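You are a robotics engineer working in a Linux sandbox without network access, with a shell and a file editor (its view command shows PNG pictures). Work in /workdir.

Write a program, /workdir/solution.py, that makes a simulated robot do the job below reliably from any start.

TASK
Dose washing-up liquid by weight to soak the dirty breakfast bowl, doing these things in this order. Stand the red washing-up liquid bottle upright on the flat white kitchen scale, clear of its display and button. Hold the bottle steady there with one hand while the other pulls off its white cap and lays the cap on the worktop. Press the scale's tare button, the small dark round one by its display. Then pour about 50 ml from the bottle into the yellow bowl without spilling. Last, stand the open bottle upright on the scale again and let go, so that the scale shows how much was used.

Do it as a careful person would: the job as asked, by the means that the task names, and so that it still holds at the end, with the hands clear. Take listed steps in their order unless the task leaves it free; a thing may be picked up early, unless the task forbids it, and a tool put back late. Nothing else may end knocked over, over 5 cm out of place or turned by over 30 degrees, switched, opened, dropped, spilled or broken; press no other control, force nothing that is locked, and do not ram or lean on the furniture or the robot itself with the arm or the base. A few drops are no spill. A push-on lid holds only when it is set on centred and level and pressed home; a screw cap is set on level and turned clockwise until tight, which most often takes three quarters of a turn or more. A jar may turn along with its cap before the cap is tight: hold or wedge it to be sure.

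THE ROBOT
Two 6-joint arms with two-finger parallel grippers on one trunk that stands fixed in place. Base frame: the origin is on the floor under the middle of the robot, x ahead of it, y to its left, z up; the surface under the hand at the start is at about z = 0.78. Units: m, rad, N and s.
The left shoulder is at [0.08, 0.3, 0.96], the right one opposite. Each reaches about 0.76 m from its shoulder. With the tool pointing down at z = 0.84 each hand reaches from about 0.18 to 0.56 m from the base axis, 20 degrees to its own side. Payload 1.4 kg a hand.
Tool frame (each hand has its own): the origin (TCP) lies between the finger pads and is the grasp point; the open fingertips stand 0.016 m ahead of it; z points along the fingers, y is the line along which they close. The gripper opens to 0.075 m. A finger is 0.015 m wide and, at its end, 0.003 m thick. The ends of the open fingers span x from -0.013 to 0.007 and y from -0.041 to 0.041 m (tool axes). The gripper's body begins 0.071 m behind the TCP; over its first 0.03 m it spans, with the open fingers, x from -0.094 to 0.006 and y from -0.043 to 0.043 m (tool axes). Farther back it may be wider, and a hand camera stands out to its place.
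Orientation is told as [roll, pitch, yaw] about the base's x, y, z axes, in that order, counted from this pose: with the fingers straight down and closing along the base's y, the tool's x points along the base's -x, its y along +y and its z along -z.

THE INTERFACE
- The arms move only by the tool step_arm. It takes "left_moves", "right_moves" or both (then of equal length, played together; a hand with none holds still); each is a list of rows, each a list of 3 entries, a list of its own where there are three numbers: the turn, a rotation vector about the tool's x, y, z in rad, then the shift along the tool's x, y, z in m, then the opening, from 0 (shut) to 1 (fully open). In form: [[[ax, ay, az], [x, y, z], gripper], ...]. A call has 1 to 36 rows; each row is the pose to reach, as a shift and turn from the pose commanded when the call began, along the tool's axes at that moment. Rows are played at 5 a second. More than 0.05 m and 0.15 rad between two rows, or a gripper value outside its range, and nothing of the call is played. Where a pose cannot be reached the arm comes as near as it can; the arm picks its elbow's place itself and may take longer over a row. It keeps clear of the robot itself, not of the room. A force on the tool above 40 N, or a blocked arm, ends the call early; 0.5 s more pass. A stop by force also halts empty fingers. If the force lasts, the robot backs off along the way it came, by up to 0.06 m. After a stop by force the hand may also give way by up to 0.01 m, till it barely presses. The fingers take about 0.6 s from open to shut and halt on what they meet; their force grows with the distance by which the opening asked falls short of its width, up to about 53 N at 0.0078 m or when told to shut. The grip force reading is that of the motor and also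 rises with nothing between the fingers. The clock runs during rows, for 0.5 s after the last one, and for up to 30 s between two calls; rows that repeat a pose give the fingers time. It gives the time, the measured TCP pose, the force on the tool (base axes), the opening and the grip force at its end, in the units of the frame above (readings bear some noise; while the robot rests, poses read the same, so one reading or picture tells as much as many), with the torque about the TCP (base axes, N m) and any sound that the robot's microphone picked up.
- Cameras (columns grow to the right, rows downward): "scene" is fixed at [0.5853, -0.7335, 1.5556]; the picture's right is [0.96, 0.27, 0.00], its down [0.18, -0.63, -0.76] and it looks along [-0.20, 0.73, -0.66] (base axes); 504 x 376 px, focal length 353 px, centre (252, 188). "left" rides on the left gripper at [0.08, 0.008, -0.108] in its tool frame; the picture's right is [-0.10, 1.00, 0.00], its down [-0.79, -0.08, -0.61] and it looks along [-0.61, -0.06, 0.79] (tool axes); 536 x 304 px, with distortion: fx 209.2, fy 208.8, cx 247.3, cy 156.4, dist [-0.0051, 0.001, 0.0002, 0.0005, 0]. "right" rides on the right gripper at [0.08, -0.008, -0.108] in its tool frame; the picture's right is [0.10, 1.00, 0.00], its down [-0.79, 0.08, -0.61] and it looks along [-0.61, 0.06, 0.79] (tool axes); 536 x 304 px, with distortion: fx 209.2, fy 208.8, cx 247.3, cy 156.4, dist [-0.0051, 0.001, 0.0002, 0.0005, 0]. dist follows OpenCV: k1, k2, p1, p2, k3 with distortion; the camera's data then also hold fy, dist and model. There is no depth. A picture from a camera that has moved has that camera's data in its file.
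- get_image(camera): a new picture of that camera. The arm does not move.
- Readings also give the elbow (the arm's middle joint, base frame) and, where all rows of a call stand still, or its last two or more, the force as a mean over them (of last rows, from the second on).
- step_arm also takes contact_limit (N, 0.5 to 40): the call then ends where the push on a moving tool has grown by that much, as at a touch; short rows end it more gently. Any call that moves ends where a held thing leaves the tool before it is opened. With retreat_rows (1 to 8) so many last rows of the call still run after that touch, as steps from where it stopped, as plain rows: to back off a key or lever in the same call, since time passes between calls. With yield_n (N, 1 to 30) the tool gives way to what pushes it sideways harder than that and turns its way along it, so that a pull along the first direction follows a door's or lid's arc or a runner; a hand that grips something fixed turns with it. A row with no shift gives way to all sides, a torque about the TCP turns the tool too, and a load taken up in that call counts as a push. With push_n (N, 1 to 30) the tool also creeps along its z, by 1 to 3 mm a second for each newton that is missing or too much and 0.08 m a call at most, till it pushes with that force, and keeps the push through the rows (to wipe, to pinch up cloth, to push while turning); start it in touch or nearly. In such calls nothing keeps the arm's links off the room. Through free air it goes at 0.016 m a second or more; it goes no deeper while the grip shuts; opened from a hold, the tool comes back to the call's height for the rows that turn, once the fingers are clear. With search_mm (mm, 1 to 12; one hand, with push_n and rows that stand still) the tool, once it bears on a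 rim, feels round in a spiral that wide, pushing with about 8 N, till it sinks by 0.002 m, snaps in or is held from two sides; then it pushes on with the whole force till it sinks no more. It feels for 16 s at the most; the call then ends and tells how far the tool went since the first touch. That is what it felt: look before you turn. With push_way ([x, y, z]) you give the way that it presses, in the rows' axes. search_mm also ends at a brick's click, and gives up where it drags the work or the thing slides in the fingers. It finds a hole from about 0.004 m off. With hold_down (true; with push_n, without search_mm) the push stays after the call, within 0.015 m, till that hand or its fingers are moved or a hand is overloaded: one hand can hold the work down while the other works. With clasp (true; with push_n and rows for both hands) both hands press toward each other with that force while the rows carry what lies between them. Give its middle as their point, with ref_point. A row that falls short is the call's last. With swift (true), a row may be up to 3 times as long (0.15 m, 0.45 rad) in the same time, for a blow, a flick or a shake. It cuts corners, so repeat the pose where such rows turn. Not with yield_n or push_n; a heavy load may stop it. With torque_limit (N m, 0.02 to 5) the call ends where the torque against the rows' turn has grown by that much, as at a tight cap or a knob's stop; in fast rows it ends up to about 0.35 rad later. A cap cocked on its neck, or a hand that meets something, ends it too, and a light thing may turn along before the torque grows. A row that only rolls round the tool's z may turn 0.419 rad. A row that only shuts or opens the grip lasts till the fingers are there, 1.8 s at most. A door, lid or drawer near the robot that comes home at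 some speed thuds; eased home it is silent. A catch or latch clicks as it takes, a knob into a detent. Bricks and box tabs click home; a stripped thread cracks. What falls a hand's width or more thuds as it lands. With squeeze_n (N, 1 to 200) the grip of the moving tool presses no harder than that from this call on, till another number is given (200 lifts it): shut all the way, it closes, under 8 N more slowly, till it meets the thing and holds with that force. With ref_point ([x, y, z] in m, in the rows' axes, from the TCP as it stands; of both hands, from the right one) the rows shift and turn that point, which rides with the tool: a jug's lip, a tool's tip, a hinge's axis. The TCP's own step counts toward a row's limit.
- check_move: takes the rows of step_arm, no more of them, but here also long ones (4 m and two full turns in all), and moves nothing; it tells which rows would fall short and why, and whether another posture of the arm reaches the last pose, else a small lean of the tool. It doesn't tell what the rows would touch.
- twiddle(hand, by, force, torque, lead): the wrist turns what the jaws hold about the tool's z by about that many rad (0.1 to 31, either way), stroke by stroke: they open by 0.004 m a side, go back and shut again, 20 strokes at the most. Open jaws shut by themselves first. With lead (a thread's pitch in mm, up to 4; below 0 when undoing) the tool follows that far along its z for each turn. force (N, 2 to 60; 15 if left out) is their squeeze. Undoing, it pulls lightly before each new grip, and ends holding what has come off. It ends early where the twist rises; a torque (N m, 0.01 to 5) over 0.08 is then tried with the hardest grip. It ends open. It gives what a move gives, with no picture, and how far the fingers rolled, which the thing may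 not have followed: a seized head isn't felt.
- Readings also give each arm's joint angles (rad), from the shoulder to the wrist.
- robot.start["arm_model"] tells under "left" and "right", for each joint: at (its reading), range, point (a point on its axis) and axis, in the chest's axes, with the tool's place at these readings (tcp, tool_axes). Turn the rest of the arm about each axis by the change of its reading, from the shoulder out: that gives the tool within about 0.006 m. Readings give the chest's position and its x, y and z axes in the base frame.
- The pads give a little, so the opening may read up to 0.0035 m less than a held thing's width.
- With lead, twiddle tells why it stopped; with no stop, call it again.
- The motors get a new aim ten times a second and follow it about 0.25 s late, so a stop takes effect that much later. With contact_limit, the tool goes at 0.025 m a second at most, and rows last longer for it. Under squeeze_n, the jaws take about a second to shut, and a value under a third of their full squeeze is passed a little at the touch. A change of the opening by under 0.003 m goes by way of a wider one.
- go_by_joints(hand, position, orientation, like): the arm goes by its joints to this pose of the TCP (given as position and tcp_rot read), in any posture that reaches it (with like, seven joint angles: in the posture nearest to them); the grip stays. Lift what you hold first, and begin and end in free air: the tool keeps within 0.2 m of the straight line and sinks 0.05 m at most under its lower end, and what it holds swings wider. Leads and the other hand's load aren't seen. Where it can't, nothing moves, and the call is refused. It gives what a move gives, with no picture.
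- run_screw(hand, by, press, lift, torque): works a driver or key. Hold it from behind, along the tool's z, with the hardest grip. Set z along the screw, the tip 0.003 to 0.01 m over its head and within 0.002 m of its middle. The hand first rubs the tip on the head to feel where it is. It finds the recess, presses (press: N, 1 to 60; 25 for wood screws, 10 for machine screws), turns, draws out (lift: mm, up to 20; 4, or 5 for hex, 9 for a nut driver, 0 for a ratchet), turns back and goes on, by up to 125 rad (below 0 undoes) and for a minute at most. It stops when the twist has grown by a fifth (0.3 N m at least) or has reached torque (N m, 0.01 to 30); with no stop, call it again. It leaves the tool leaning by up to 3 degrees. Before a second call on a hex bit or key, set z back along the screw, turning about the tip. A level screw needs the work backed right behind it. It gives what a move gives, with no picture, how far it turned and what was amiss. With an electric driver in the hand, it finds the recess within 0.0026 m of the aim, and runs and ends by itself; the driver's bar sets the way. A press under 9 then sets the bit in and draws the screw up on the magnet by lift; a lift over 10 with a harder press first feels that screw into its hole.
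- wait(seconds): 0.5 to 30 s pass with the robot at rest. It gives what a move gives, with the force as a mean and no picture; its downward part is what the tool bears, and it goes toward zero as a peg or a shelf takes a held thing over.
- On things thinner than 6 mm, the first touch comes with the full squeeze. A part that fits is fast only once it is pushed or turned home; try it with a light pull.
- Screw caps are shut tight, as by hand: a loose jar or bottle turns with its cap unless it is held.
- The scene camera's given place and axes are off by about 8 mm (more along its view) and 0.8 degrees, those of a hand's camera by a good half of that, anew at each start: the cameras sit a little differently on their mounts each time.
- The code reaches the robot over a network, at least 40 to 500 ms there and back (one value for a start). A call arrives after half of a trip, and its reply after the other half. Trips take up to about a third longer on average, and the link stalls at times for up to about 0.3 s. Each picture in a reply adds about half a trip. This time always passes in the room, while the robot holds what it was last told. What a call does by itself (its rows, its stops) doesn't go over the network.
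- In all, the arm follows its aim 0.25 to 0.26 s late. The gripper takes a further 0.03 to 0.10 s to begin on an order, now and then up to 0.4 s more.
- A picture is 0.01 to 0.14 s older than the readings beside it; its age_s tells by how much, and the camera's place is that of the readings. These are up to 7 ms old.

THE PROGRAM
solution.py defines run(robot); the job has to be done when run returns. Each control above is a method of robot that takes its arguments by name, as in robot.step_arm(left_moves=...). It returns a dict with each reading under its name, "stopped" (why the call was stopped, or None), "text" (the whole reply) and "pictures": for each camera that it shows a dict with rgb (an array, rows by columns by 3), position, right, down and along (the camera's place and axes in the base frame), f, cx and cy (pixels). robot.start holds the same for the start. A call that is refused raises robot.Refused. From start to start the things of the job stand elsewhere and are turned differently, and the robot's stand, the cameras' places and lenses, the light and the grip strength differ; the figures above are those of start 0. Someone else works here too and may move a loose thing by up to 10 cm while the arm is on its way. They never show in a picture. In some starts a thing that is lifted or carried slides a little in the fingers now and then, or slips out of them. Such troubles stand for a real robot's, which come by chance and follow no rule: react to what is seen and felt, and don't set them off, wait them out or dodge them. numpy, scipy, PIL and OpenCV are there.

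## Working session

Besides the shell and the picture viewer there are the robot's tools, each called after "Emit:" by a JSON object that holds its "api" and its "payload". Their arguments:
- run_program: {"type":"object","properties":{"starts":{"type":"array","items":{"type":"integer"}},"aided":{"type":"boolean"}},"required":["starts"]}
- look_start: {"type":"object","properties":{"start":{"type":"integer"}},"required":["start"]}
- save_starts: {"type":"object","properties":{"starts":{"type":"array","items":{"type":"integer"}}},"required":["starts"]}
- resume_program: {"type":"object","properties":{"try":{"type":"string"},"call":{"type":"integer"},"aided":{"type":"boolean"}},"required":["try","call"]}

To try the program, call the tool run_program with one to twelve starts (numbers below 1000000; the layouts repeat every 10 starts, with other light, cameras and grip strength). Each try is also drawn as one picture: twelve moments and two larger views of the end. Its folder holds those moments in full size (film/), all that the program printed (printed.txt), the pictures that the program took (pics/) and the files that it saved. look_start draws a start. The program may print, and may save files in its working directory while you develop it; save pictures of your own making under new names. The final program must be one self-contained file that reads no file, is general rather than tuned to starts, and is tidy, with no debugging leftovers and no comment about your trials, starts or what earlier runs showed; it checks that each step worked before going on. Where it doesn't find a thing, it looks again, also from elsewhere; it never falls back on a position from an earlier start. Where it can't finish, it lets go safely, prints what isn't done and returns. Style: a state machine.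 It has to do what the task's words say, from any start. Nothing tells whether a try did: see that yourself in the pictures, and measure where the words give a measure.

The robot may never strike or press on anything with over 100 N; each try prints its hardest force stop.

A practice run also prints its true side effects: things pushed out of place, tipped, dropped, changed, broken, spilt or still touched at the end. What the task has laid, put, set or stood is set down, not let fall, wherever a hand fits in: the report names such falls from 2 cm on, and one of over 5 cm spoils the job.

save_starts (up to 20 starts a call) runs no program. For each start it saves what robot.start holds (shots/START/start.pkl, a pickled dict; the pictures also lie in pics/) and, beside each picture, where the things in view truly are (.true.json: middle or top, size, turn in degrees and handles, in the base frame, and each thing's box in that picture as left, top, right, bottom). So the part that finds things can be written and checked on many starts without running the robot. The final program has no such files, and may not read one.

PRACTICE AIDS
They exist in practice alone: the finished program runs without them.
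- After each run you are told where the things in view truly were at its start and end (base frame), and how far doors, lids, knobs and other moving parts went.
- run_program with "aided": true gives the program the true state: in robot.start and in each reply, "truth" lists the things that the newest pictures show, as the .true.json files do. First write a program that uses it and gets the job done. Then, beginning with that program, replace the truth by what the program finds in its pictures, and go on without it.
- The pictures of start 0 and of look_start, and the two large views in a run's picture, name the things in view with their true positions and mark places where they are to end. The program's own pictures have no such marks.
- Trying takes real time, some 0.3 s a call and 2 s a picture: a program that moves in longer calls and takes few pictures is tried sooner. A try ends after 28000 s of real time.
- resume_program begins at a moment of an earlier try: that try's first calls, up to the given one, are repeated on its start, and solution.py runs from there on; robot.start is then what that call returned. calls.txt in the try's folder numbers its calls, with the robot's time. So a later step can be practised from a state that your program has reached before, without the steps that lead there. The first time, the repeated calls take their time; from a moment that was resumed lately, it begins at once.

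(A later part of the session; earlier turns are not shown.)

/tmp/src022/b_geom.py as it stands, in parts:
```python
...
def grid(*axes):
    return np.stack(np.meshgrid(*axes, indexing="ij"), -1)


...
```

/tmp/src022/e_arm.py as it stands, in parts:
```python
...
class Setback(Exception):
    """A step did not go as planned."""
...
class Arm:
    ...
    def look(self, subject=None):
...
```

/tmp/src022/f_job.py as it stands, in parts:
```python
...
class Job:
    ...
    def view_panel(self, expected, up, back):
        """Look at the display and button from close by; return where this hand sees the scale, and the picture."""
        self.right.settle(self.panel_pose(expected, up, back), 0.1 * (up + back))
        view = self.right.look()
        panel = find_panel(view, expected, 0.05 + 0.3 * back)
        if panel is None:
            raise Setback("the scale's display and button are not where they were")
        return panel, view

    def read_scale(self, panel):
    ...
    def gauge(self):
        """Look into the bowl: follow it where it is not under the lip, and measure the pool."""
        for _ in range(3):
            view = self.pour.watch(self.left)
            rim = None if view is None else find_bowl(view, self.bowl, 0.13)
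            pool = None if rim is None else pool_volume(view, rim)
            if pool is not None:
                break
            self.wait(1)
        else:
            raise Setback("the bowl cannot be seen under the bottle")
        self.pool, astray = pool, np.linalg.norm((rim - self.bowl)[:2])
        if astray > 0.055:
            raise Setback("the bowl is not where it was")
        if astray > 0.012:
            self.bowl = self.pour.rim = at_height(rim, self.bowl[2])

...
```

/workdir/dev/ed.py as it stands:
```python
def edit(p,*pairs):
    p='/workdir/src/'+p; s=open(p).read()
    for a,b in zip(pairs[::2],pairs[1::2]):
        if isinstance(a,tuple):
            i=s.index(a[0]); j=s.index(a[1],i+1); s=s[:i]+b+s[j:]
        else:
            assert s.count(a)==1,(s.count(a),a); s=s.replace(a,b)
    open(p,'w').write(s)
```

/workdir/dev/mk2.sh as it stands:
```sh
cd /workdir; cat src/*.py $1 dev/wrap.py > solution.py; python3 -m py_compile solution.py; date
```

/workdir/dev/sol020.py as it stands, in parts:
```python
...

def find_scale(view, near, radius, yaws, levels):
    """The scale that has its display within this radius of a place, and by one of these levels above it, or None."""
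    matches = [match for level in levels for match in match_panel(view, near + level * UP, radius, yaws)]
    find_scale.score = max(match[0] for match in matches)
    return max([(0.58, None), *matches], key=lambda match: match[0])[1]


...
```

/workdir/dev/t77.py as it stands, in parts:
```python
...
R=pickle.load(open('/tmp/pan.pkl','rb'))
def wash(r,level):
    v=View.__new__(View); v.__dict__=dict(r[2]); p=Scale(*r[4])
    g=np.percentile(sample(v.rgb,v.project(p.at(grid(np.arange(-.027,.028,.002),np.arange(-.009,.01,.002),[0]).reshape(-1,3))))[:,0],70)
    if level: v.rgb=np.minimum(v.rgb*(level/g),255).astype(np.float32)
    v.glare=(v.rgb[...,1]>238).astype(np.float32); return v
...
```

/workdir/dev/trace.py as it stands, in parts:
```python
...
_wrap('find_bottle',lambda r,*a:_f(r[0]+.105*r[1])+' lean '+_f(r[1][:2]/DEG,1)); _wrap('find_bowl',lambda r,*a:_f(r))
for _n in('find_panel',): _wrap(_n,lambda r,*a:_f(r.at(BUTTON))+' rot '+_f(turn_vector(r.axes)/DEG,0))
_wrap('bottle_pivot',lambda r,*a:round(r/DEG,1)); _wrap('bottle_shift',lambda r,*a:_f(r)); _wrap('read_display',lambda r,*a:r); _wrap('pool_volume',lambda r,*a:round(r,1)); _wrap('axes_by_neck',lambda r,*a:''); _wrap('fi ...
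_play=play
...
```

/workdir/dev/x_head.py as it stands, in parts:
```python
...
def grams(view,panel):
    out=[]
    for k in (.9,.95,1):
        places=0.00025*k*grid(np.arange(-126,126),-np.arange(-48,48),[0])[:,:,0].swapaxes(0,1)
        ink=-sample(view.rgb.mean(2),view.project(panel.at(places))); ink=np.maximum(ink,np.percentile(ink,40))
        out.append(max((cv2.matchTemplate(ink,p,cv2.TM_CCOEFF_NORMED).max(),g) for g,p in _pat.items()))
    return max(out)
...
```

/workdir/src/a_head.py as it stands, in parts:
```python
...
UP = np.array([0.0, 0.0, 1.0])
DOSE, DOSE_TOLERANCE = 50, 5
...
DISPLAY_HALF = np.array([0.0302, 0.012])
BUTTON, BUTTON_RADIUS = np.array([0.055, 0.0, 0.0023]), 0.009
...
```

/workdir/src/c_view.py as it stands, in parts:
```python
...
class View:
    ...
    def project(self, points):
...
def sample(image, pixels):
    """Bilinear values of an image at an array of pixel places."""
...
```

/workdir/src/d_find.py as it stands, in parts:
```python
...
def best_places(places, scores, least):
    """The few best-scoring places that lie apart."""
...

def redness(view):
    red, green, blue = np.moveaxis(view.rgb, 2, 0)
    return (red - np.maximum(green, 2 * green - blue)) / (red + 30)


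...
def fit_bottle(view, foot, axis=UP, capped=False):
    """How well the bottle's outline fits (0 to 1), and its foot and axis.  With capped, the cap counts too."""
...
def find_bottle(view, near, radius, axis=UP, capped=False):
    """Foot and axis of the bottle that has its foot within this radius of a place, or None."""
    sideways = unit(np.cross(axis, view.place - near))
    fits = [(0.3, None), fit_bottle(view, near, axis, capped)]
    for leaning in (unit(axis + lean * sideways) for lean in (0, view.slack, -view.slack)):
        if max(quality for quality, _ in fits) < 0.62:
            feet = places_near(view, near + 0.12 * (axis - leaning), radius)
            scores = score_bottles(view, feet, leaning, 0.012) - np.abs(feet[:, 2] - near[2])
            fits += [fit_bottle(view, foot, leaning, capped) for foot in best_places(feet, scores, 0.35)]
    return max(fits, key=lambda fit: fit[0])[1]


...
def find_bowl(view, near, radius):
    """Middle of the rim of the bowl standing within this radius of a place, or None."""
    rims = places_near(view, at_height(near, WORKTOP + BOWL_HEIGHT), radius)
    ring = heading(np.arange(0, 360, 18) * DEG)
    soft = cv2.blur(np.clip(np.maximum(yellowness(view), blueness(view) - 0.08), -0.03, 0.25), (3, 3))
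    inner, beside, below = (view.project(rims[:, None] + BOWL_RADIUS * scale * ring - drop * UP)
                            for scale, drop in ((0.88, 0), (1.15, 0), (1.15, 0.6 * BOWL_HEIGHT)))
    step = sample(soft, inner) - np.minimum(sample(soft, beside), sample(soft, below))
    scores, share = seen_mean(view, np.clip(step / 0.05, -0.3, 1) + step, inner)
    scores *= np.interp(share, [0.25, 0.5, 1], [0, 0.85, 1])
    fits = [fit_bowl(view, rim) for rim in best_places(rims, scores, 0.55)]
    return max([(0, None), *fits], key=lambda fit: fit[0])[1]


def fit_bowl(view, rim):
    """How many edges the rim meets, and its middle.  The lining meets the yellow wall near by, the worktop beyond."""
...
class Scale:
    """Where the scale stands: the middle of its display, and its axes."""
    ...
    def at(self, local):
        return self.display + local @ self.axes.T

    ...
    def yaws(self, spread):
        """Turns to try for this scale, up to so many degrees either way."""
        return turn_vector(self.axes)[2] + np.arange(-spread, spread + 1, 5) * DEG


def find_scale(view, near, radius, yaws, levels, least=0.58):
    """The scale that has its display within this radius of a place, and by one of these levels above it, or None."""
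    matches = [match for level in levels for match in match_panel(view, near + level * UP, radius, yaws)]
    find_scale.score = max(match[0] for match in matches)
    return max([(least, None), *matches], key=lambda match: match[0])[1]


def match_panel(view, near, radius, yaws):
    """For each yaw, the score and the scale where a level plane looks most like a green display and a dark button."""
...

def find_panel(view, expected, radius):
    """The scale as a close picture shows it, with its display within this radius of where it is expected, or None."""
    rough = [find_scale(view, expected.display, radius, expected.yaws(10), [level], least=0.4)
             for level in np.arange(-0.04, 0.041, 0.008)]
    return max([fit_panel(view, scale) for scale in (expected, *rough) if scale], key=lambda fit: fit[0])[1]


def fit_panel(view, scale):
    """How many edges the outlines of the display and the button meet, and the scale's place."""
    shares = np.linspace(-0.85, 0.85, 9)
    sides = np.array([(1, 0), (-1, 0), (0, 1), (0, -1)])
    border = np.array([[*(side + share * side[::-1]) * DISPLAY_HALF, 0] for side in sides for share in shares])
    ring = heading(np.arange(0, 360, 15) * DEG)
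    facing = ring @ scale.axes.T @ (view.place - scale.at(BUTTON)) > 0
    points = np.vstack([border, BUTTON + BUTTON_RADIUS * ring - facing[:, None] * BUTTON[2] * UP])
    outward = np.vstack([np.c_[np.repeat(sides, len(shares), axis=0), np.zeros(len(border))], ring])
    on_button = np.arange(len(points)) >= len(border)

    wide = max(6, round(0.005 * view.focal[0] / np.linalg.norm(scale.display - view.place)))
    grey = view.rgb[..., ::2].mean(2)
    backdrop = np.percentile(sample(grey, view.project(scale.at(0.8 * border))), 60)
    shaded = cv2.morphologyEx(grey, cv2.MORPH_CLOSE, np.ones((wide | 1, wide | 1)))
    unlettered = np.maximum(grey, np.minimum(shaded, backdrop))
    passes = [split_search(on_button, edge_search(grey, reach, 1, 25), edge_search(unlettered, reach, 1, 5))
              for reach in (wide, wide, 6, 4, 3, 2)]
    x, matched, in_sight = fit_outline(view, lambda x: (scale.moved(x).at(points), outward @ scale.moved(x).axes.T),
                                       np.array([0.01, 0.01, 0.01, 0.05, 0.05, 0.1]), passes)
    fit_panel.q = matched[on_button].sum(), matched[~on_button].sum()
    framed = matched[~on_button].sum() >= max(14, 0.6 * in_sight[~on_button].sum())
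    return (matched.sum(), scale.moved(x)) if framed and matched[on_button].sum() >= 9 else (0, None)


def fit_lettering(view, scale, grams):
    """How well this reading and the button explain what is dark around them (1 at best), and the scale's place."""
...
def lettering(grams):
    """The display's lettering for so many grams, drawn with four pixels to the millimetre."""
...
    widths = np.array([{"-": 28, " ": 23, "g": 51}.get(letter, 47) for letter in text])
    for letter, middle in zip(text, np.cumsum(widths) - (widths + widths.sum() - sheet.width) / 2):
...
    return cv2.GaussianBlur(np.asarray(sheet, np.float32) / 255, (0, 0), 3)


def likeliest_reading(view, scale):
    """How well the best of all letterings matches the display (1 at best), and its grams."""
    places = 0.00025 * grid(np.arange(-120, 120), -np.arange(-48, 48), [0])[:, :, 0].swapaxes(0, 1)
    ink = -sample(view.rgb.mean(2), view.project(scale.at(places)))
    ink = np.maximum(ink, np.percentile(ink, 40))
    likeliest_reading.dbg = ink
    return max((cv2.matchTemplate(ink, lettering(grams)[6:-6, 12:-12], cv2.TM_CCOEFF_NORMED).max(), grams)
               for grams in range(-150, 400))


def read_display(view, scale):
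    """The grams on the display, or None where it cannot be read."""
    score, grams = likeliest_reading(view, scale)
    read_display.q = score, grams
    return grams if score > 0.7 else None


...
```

```bash
cd /workdir && python3 - <<'E'
exec(open('/workdir/dev/ed.py').read())
edit('d_find.py',('def find_panel','def fit_panel'),'''def find_panel(view, expected, radius):
    """The scale as a close picture shows it, with its display within this radius of where it is expected, or None.

    The display's outline tells the place best.  Where glare washes that out, the lettering has to serve.
    """
    matches = [list(match_panel(view, expected.display + level * UP, radius, expected.yaws(10)))
               for level in np.arange(-0.04, 0.041, 0.008)]
    guesses = [expected, *(best_fit(level, 0.4) for level in matches)]
    outlined, rough = best_fit(fit_panel(view, guess) for guess in guesses if guess), best_fit(sum(matches, []), 0.4)
    ground = grid(*np.linspace(-DISPLAY_HALF, DISPLAY_HALF, 20).T, [0])
    if rough is None or (outlined and sample(view.glare, view.project(outlined.at(0.9 * ground))).mean() < 0.35):
        return outlined
    rough = best_fit(fit_lettering(view, rough, grams) for grams in (0, -DOSE, 250)) or rough
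    return best_fit([fit_lettering(view, rough, likeliest_reading(view, rough)[1])], 0.8) or outlined


''','''def redness(view):''','''def best_fit(fits, least=0):
    """The best find among pairs of score and find, or None where none scores more than the least."""
    return max([(least, None), *fits], key=lambda fit: fit[0])[1]


def redness(view):''',
'fits = [(0.3, None), fit_bottle(view, near, axis, capped)]','fits = [fit_bottle(view, near, axis, capped)]',
'return max(fits, key=lambda fit: fit[0])[1]','return best_fit(fits, 0.3)',
'''    fits = [fit_bowl(view, rim) for rim in best_places(rims, scores, 0.55)]
    return max([(0, None), *fits], key=lambda fit: fit[0])[1]
''','''    return best_fit(fit_bowl(view, rim) for rim in best_places(rims, scores, 0.55))
''','yaws, levels, least=0.58):','yaws, levels):','return max([(least, None), *matches], key=lambda match: match[0])[1]','return best_fit(matches, 0.58)')
edit('f_job.py','''        view = self.right.look()
        panel = find_panel(view, expected, 0.05 + 0.3 * back)
        if panel is None:
            raise Setback("the scale's display and button are not where they were")
        return panel, view
''','''        for _ in range(3):
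            view = self.right.look()
            panel = find_panel(view, expected, 0.05 + 0.3 * back)
            if panel:
                return panel, view
        raise Setback("the scale's display and button cannot be made out")
''')
E
cat > dev/t80.py <<'E'
exec(open('/workdir/dev/t77.py').read().split("def f(j)")[0])
def f(a):
    j,lv=a; r=R[j]; v=wash(r,lv); e=Scale(*r[3]); ref=Scale(*r[4]); t=time.time(); p=find_panel(v,e,.07); t=time.time()-t
    if p is None: return lv,r[-1][-1],r[-1][1],999,0,0,0,0,t
    q,g=likeliest_reading(v,p)
    return lv,r[-1][-1],r[-1][1],g,q,*((p.at(BUTTON)-ref.at(BUTTON))*1e3),t
with Pool(2) as P: O=np.array(P.map(f,[(j,lv) for j in range(len(R)) for lv in (0,[215,228,240,270][j%4])]))
np.set_printoptions(precision=2)
for lv in (0,215,228,240,270): m=O[:,0]==lv; print(lv,m.sum(),np.median(O[m,4:],0),np.abs(O[m,5:]).max(0),O[m,4].min())
print(O[(O[:,2]!=O[:,3])|(np.abs(O[:,5:8]).max(1)>np.where(O[:,1]>.2,20,np.where(O[:,2]>100,5,13)))])
E
time python3 dev/t80.py; python3 dev/t73.py | grep -v '^   '
```

```text
0 126 [0.87 0.   0.   0.   0.78] [0.   0.   0.   1.03] 0.7439191341400146
215 32 [ 0.88  2.42 -0.16 -1.43  0.77] [12.39  1.14  6.52  2.05] 0.7338718175888062
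228 32 [ 0.87 -5.66  0.03  2.46  2.1 ] [18.38  2.77  7.96  3.39] 0.7258191108703613
240 31 [ 0.89 -4.33  0.22  2.15  2.15] [20.23  1.77  9.5   3.31] 0.820062518119812
270 31 [ 0.88 -3.7   0.14  1.38  2.23] [18.21  1.85  7.99  3.11] 0.656393826007843
[[ 215.      0.15  -47.    -17.      0.8     2.82   -1.14   -1.5     0.84]
 [ 270.      0.14  248.    248.      0.91    5.85   -0.5    -2.97    2.48]
 [ 228.      0.15  -48.    -48.      0.73   15.25   -1.18   -6.71    1.02]
 [ 240.      0.25  -54.    -54.      0.87  -20.23   -0.09    9.5     2.28]
 [ 270.      0.11  248.   -148.      0.66   -7.28    0.55    2.89    1.94]]
104 [664 -74 784](20, 30) [663 -76 804](23, 18) [664 -76 803](23, 0) [664 -76 803](22, 0) [664 -76 803](22, 0) [664 -76 803](22, 0)
110 [662 -76 804](24, 34) [664 -75 803](24, 35) [657 -76 806](24, 36) [659 -76 805](23, 28) [661 -76 804](23, 21) [662 -76 804](23, 0)
231 [713 -69 757](17, 33) [646 -77 812](8, 22) [646 -77 812](23, 0) [646 -77 812](23, 0) [646 -77 812](23, 0) [646 -77 812](23, 0)
236 [662 -76 804](24, 36) [642 -76 813](24, 34) [643 -76 813](24, 35) [644 -76 813](24, 25) [644 -76 812](23, 18) [645 -76 812](23, 0)
113 [648 -72 808](24, 35) [648 -72 808](24, 35) [649 -72 808](16, 25) [650 -72 807](20, 22) [650 -72 807](18, 21) [651 -72 807](16, 5)
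123 [648 -70 809](21, 36) [648 -70 809](22, 36) [642 -70 812](22, 36) [643 -70 812](21, 29) [643 -70 812](21, 28) [643 -70 812](24, 8)
125 [648 -70 809](24, 35) [647 -70 809](22, 35) [637 -70 815](22, 30) [639 -70 814](23, 22) [640 -70 813](24, 20) [641 -70 813](24, 12)
238 [648 -72 809](24, 35) [648 -72 809](24, 35) [648 -72 809](24, 35) [641 -72 812](23, 33) [642 -72 812](23, 27) [642 -72 812](17, 24)
241 [649 -71 808](24, 33) [649 -71 808](24, 29) [655 -71 805](24, 24) [655 -71 805](24, 22) [637 -70 814](23, 19) [639 -70 813](24, 20)
real	3m56.732s
user	7m42.949s
sys	0m0.732s
```

```bash
cd /workdir && cat > dev/t81.py <<'E'
exec(open('/workdir/dev/t77.py').read().split("def f(j)")[0])
places = 0.00025 * grid(np.arange(-120, 120), -np.arange(-48, 48), [0])[:, :, 0].swapaxes(0, 1)
G=np.arange(-150,400)
def variants(grey):
    ink=-grey; yield np.maximum(ink,np.percentile(ink,40))
    for k in (25,41):
        c=cv2.morphologyEx(grey,cv2.MORPH_CLOSE,np.ones((k,k))); ink=1-grey/(c+1); yield ink
    yield np.minimum(ink,np.percentile(ink,92))
def f(a):
    j,lv=a; r=R[j]; v=wash(r,lv); grey=sample(v.rgb.mean(2),v.project(Scale(*r[4]).at(places))); out=[]; g=r[-1][1]
    for ink in variants(grey):
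        s=np.array([cv2.matchTemplate(ink,lettering(int(x))[6:-6,12:-12],cv2.TM_CCOEFF_NORMED).max() for x in G]); t=s[G==g][0]
        out.append((t,t-s[G!=g].max(),t-s[np.abs(G-g)>9].max()))
    return out
J=[j for j in range(len(R)) if R[j][-1][-1]<.2]
for lv in (0,240):
    with Pool(2) as P: O=np.array(P.map(f,[(j,lv) for j in J]))
    print(lv); print(np.c_[np.median(O,0),np.percentile(O,10,axis=0),O.min(0)].round(3)); print([(R[J[i]][-1][1],round(O[i,-1,1].item(),3)) for i in np.argsort(O[:,-1,1])[:8]])
E
time python3 dev/t81.py
```

```text
0
[[0.867 0.021 0.057 0.824 0.016 0.026 0.744 0.005 0.005]
 [0.88  0.02  0.056 0.851 0.016 0.026 0.8   0.011 0.011]
 [0.879 0.021 0.057 0.849 0.016 0.027 0.792 0.008 0.008]
 [0.889 0.02  0.054 0.852 0.016 0.026 0.793 0.007 0.007]]
[(-47, 0.007), (-47, 0.011), (-48, 0.012), (0, 0.014), (0, 0.015), (-48, 0.015), (0, 0.015), (0, 0.016)]
240
[[0.867 0.021 0.058 0.826 0.016 0.026 0.746 0.005 0.005]
 [0.875 0.02  0.057 0.848 0.017 0.027 0.789 0.011 0.011]
 [0.876 0.02  0.057 0.842 0.016 0.027 0.779 0.008 0.008]
 [0.885 0.02  0.054 0.847 0.016 0.026 0.783 0.007 0.007]]
[(-47, 0.007), (-47, 0.012), (-48, 0.013), (-48, 0.014), (-48, 0.014), (0, 0.015), (0, 0.015), (0, 0.015)]
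real	2m58.787s
user	5m38.256s
sys	0m0.487s
```

```bash
cd /workdir && cat > dev/t82.py <<'E'
exec(open('/workdir/dev/t77.py').read().split("def f(j)")[0])
places = 0.00025 * grid(np.arange(-120, 120), -np.arange(-48, 48), [0])[:, :, 0].swapaxes(0, 1)
G=np.r_[-149:-146,-99:10,147:150,240:250,218]
@cache
def let(grams,k,sw,size):
    text, sheet, font = f"{grams} g", Image.new("L", (round(240/k), 96)), ImageFont.load_default(size)
    widths = np.array([{"-": 28, " ": 23, "g": 51}.get(letter, 47) for letter in text])/k
    for letter, middle in zip(text, np.cumsum(widths) - (widths + widths.sum() - sheet.width) / 2):
        ImageDraw.Draw(sheet).text((middle, 68), letter, 255, font, anchor="ms", stroke_width=sw)
    return cv2.GaussianBlur(cv2.resize(np.asarray(sheet, np.float32) / 255,(240,96)), (0, 0), 3)[6:-6,12:-12]
V=[(1,2,80),(1.06,2,80),(1.12,2,80),(1.18,2,80),(1.12,1,80),(1.12,2,78)]
def f(j):
    r=R[j]; v=wash(r,[0,240][j%2]); grey=sample(v.rgb.mean(2),v.project(Scale(*r[4]).at(places))); out=[]; g=r[-1][1]
    ink=1-grey/(cv2.morphologyEx(grey,cv2.MORPH_CLOSE,np.ones((25,25)))+1)
    for a in V:
        s=np.array([cv2.matchTemplate(ink,let(int(x),*a),cv2.TM_CCOEFF_NORMED).max() for x in G]); t=s[G==g][0]
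        out.append((t,t-s[G!=g].max(),t-s[np.abs(G-g)>9].max()))
    return out
J=[j for j in range(len(R)) if R[j][-1][-1]<.2]
with Pool(2) as P: O=np.array(P.map(f,J))
print(np.c_[V,np.median(O,0),np.percentile(O,10,axis=0),O.min(0)].round(3))
E
time python3 dev/t82.py
```

```text
[[ 1.     2.    80.     0.878  0.02   0.11   0.85   0.016  0.027  0.789  0.011  0.011]
 [ 1.06   2.    80.     0.862  0.021  0.107  0.844  0.008  0.029  0.785  0.007  0.01 ]
 [ 1.12   2.    80.     0.855  0.02   0.103  0.817 -0.002  0.035  0.79  -0.004  0.025]
 [ 1.18   2.    80.     0.818  0.019  0.097  0.774 -0.01   0.036  0.758 -0.012  0.019]
 [ 1.12   1.    80.     0.863  0.025  0.108  0.837 -0.004  0.036  0.794 -0.006  0.022]
 [ 1.12   2.    78.     0.868  0.017  0.098  0.848  0.002  0.032  0.784 -0.     0.008]]
real	0m31.821s
user	0m59.260s
sys	0m0.415s
```

```bash
cd /workdir && python3 - <<'E'
exec(open('/workdir/dev/ed.py').read())
edit('d_find.py','''    ink = -sample(view.rgb.mean(2), view.project(scale.at(places)))
    ink = np.maximum(ink, np.percentile(ink, 40))
    likeliest_reading.dbg = ink
''','''    grey = sample(view.rgb.mean(2), view.project(scale.at(places)))
    ink = 1 - grey / (cv2.morphologyEx(grey, cv2.MORPH_CLOSE, np.ones((25, 25))) + 1)
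''')
E
python3 dev/t80.py; python3 dev/fake.py 0 1 | grep -c Done; sed -i "s/^_wrap('bottle_pivot'/_wrap('fit_lettering',lambda r,*a:f'{a[2]} {r[0]:.2f} '+_f(r[1].at(BUTTON))); _wrap('bottle_pivot'/; s/for _n in('find_panel',)/for _n in('find_scale','find_panel')/" dev/trace.py; sh dev/mk2.sh dev/trace.py
```

```text
0 126 [0.87 0.   0.   0.   0.78] [0.   0.   0.   1.09] 0.7273901104927063
215 32 [ 0.89  2.42 -0.16 -1.43  0.75] [12.39  1.14  6.52  2.01] 0.7555526494979858
228 32 [ 0.89 -5.66  0.03  2.46  2.08] [18.38  2.77  7.96  2.73] 0.7467533946037292
240 31 [ 0.9  -4.33  0.22  2.15  2.16] [20.23  1.77  9.5   2.89] 0.8315791487693787
270 31 [ 0.88 -3.7   0.14  1.38  2.14] [18.21  1.85  7.99  2.68] 0.6563938856124878
[[ 215.      0.15  -47.    -17.      0.83    2.82   -1.14   -1.5     0.79]
 [ 270.      0.14  248.    248.      0.91    5.85   -0.5    -2.97    2.36]
 [ 228.      0.15  -48.    -48.      0.76   15.25   -1.18   -6.71    0.81]
 [ 240.      0.25  -54.    -54.      0.85  -20.23   -0.09    9.5     2.02]
 [ 270.      0.11  248.   -148.      0.66   -7.28    0.55    2.89    1.99]
 [ 215.      0.18  -47.    -17.      0.83    3.59   -0.2    -1.83    0.83]]
10
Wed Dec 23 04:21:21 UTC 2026
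```

```bash
cd /workdir && cat > dev/t83.py <<'E'
exec(open('/workdir/dev/t77.py').read().split("def f(j)")[0])
places = 0.00025 * grid(np.arange(-120, 120), -np.arange(-48, 48), [0])[:, :, 0].swapaxes(0, 1)
G=np.r_[-149:-146,-99:10,147:150,240:250,218]
@cache
def let(grams,serif):
    text, sheet, font = f"{grams} g", Image.new("L", (240, 96)), ImageFont.load_default(80)
    widths = np.array([{"-": 28, " ": 23, "g": 51}.get(letter, 47) for letter in text])
    for letter, middle in zip(text, np.cumsum(widths) - (widths + widths.sum() - sheet.width) / 2):
        ImageDraw.Draw(sheet).text((middle, 68), letter, 255, font, anchor="ms", stroke_width=2)
        if serif and letter=='1': ImageDraw.Draw(sheet).rectangle((middle-17,61,middle+21,68),255)
    return cv2.GaussianBlur(np.asarray(sheet, np.float32) / 255, (0, 0), 3)[6:-6,12:-12]
V=[(0,[1]),(1,[1]),(1,[.96,1,1.04]),(1,[.98,1.01,1.04]),(1,[.94,.97,1,1.03,1.06])]
def f(j):
    r=R[j]; v=wash(r,[0,240][j%2]); out=[]; g=r[-1][1]; e=[.95,1,1.05][j%3] if g not in(-47,-48) else [.95,1.04][j%2]
    for serif,ks in V:
        s=[]
        for k in ks:
            grey=sample(v.rgb.mean(2),v.project(Scale(*r[4]).at(places*[k*e,1,1]))); ink=1-grey/(cv2.morphologyEx(grey,cv2.MORPH_CLOSE,np.ones((25,25)))+1)
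            s.append([cv2.matchTemplate(ink,let(int(x),serif),cv2.TM_CCOEFF_NORMED).max() for x in G])
        s=np.max(s,0); t=s[G==g][0]; out.append((t,t-s[G!=g].max(),t-s[np.abs(G-g)>9].max()))
    return out
J=[j for j in range(len(R)) if R[j][-1][-1]<.2 and R[j][-1][1]<100]
with Pool(2) as P: O=np.array(P.map(f,J))
print(np.c_[np.median(O,0),np.percentile(O,10,axis=0),O.min(0)].round(3)); print([(R[J[i]][-1][1],round(O[i,2,1].item(),3)) for i in np.argsort(O[:,2,1])[:8]])
E
time python3 dev/t83.py
```

```text
[[ 0.887  0.019  0.102  0.708  0.013  0.018  0.641 -0.06  -0.06 ]
 [ 0.889  0.019  0.121  0.708  0.014  0.019  0.675 -0.038 -0.038]
 [ 0.915  0.02   0.121  0.832  0.017  0.027  0.801  0.014  0.015]
 [ 0.917  0.021  0.124  0.832  0.017  0.027  0.801  0.014  0.015]
 [ 0.925  0.021  0.121  0.876  0.017  0.031  0.852  0.016  0.027]]
[(0, 0.014), (-48, 0.015), (-47, 0.015), (0, 0.016), (-50, 0.016), (-50, 0.016), (0, 0.016), (-47, 0.017)]
real	1m0.382s
user	1m49.431s
sys	0m0.391s
```

```bash
cd /workdir && python3 - <<'E'
exec(open('/workdir/dev/ed.py').read())
edit('d_find.py',('def likeliest_reading','def read_display'),'''def likeliest_reading(view, scale):
    """How well the best of all letterings matches the display (1 at best), and its grams."""
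    def ink(stretch):
        grey = sample(view.rgb.mean(2), view.project(scale.at(places * [stretch, 1, 1])))
        return 1 - grey / (cv2.morphologyEx(grey, cv2.MORPH_CLOSE, np.ones((25, 25))) + 1)

    places = 0.00025 * grid(np.arange(-120, 120), -np.arange(-48, 48), [0])[:, :, 0].swapaxes(0, 1)
    return max((cv2.matchTemplate(shown, lettering(grams)[6:-6, 12:-12], cv2.TM_CCOEFF_NORMED).max(), grams)
               for shown in map(ink, (0.94, 0.97, 1, 1.03, 1.06)) for grams in range(-150, 400))


''','''anchor="ms", stroke_width=2)
''','''anchor="ms", stroke_width=2)
        if letter == "1":  # on the display it has a foot
            ImageDraw.Draw(sheet).rectangle((middle - 17, 61, middle + 21, 68), 255)
''')
E
sed -i 's/for lv in (0,\[215,228,240,270\]\[j%4\])\]/for lv in (0,[215,228,240,270][j%4]) if R[j][-1][-1]<.2 and (lv or j%2)]/' dev/t80.py; python3 dev/t80.py; sh dev/mk2.sh dev/trace.py
```

```text
0 43 [0.93 0.   0.   0.   0.75] [0.   0.   0.   0.86] 0.8892524242401123
215 24 [ 0.92  1.82 -0.16 -1.13  0.77] [9.87 1.14 4.42 3.71] 0.8876861333847046
228 20 [ 0.9  -5.41  0.64  2.46  4.06] [15.25  2.77  6.71  4.67] 0.8532493114471436
240 24 [ 0.91 -5.29  0.19  2.16  4.15] [12.64  1.77  6.05  4.51] 0.8442201018333435
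270 23 [ 0.9  -3.77  0.14  1.56  3.96] [6.83 0.89 3.11 4.57] 0.8513421416282654
[[270.     0.14 248.   248.     0.91   5.85  -0.5   -2.97   3.91]
 [228.     0.15 -48.   -48.     0.85  15.25  -1.18  -6.71   0.72]]
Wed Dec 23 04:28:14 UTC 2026
```

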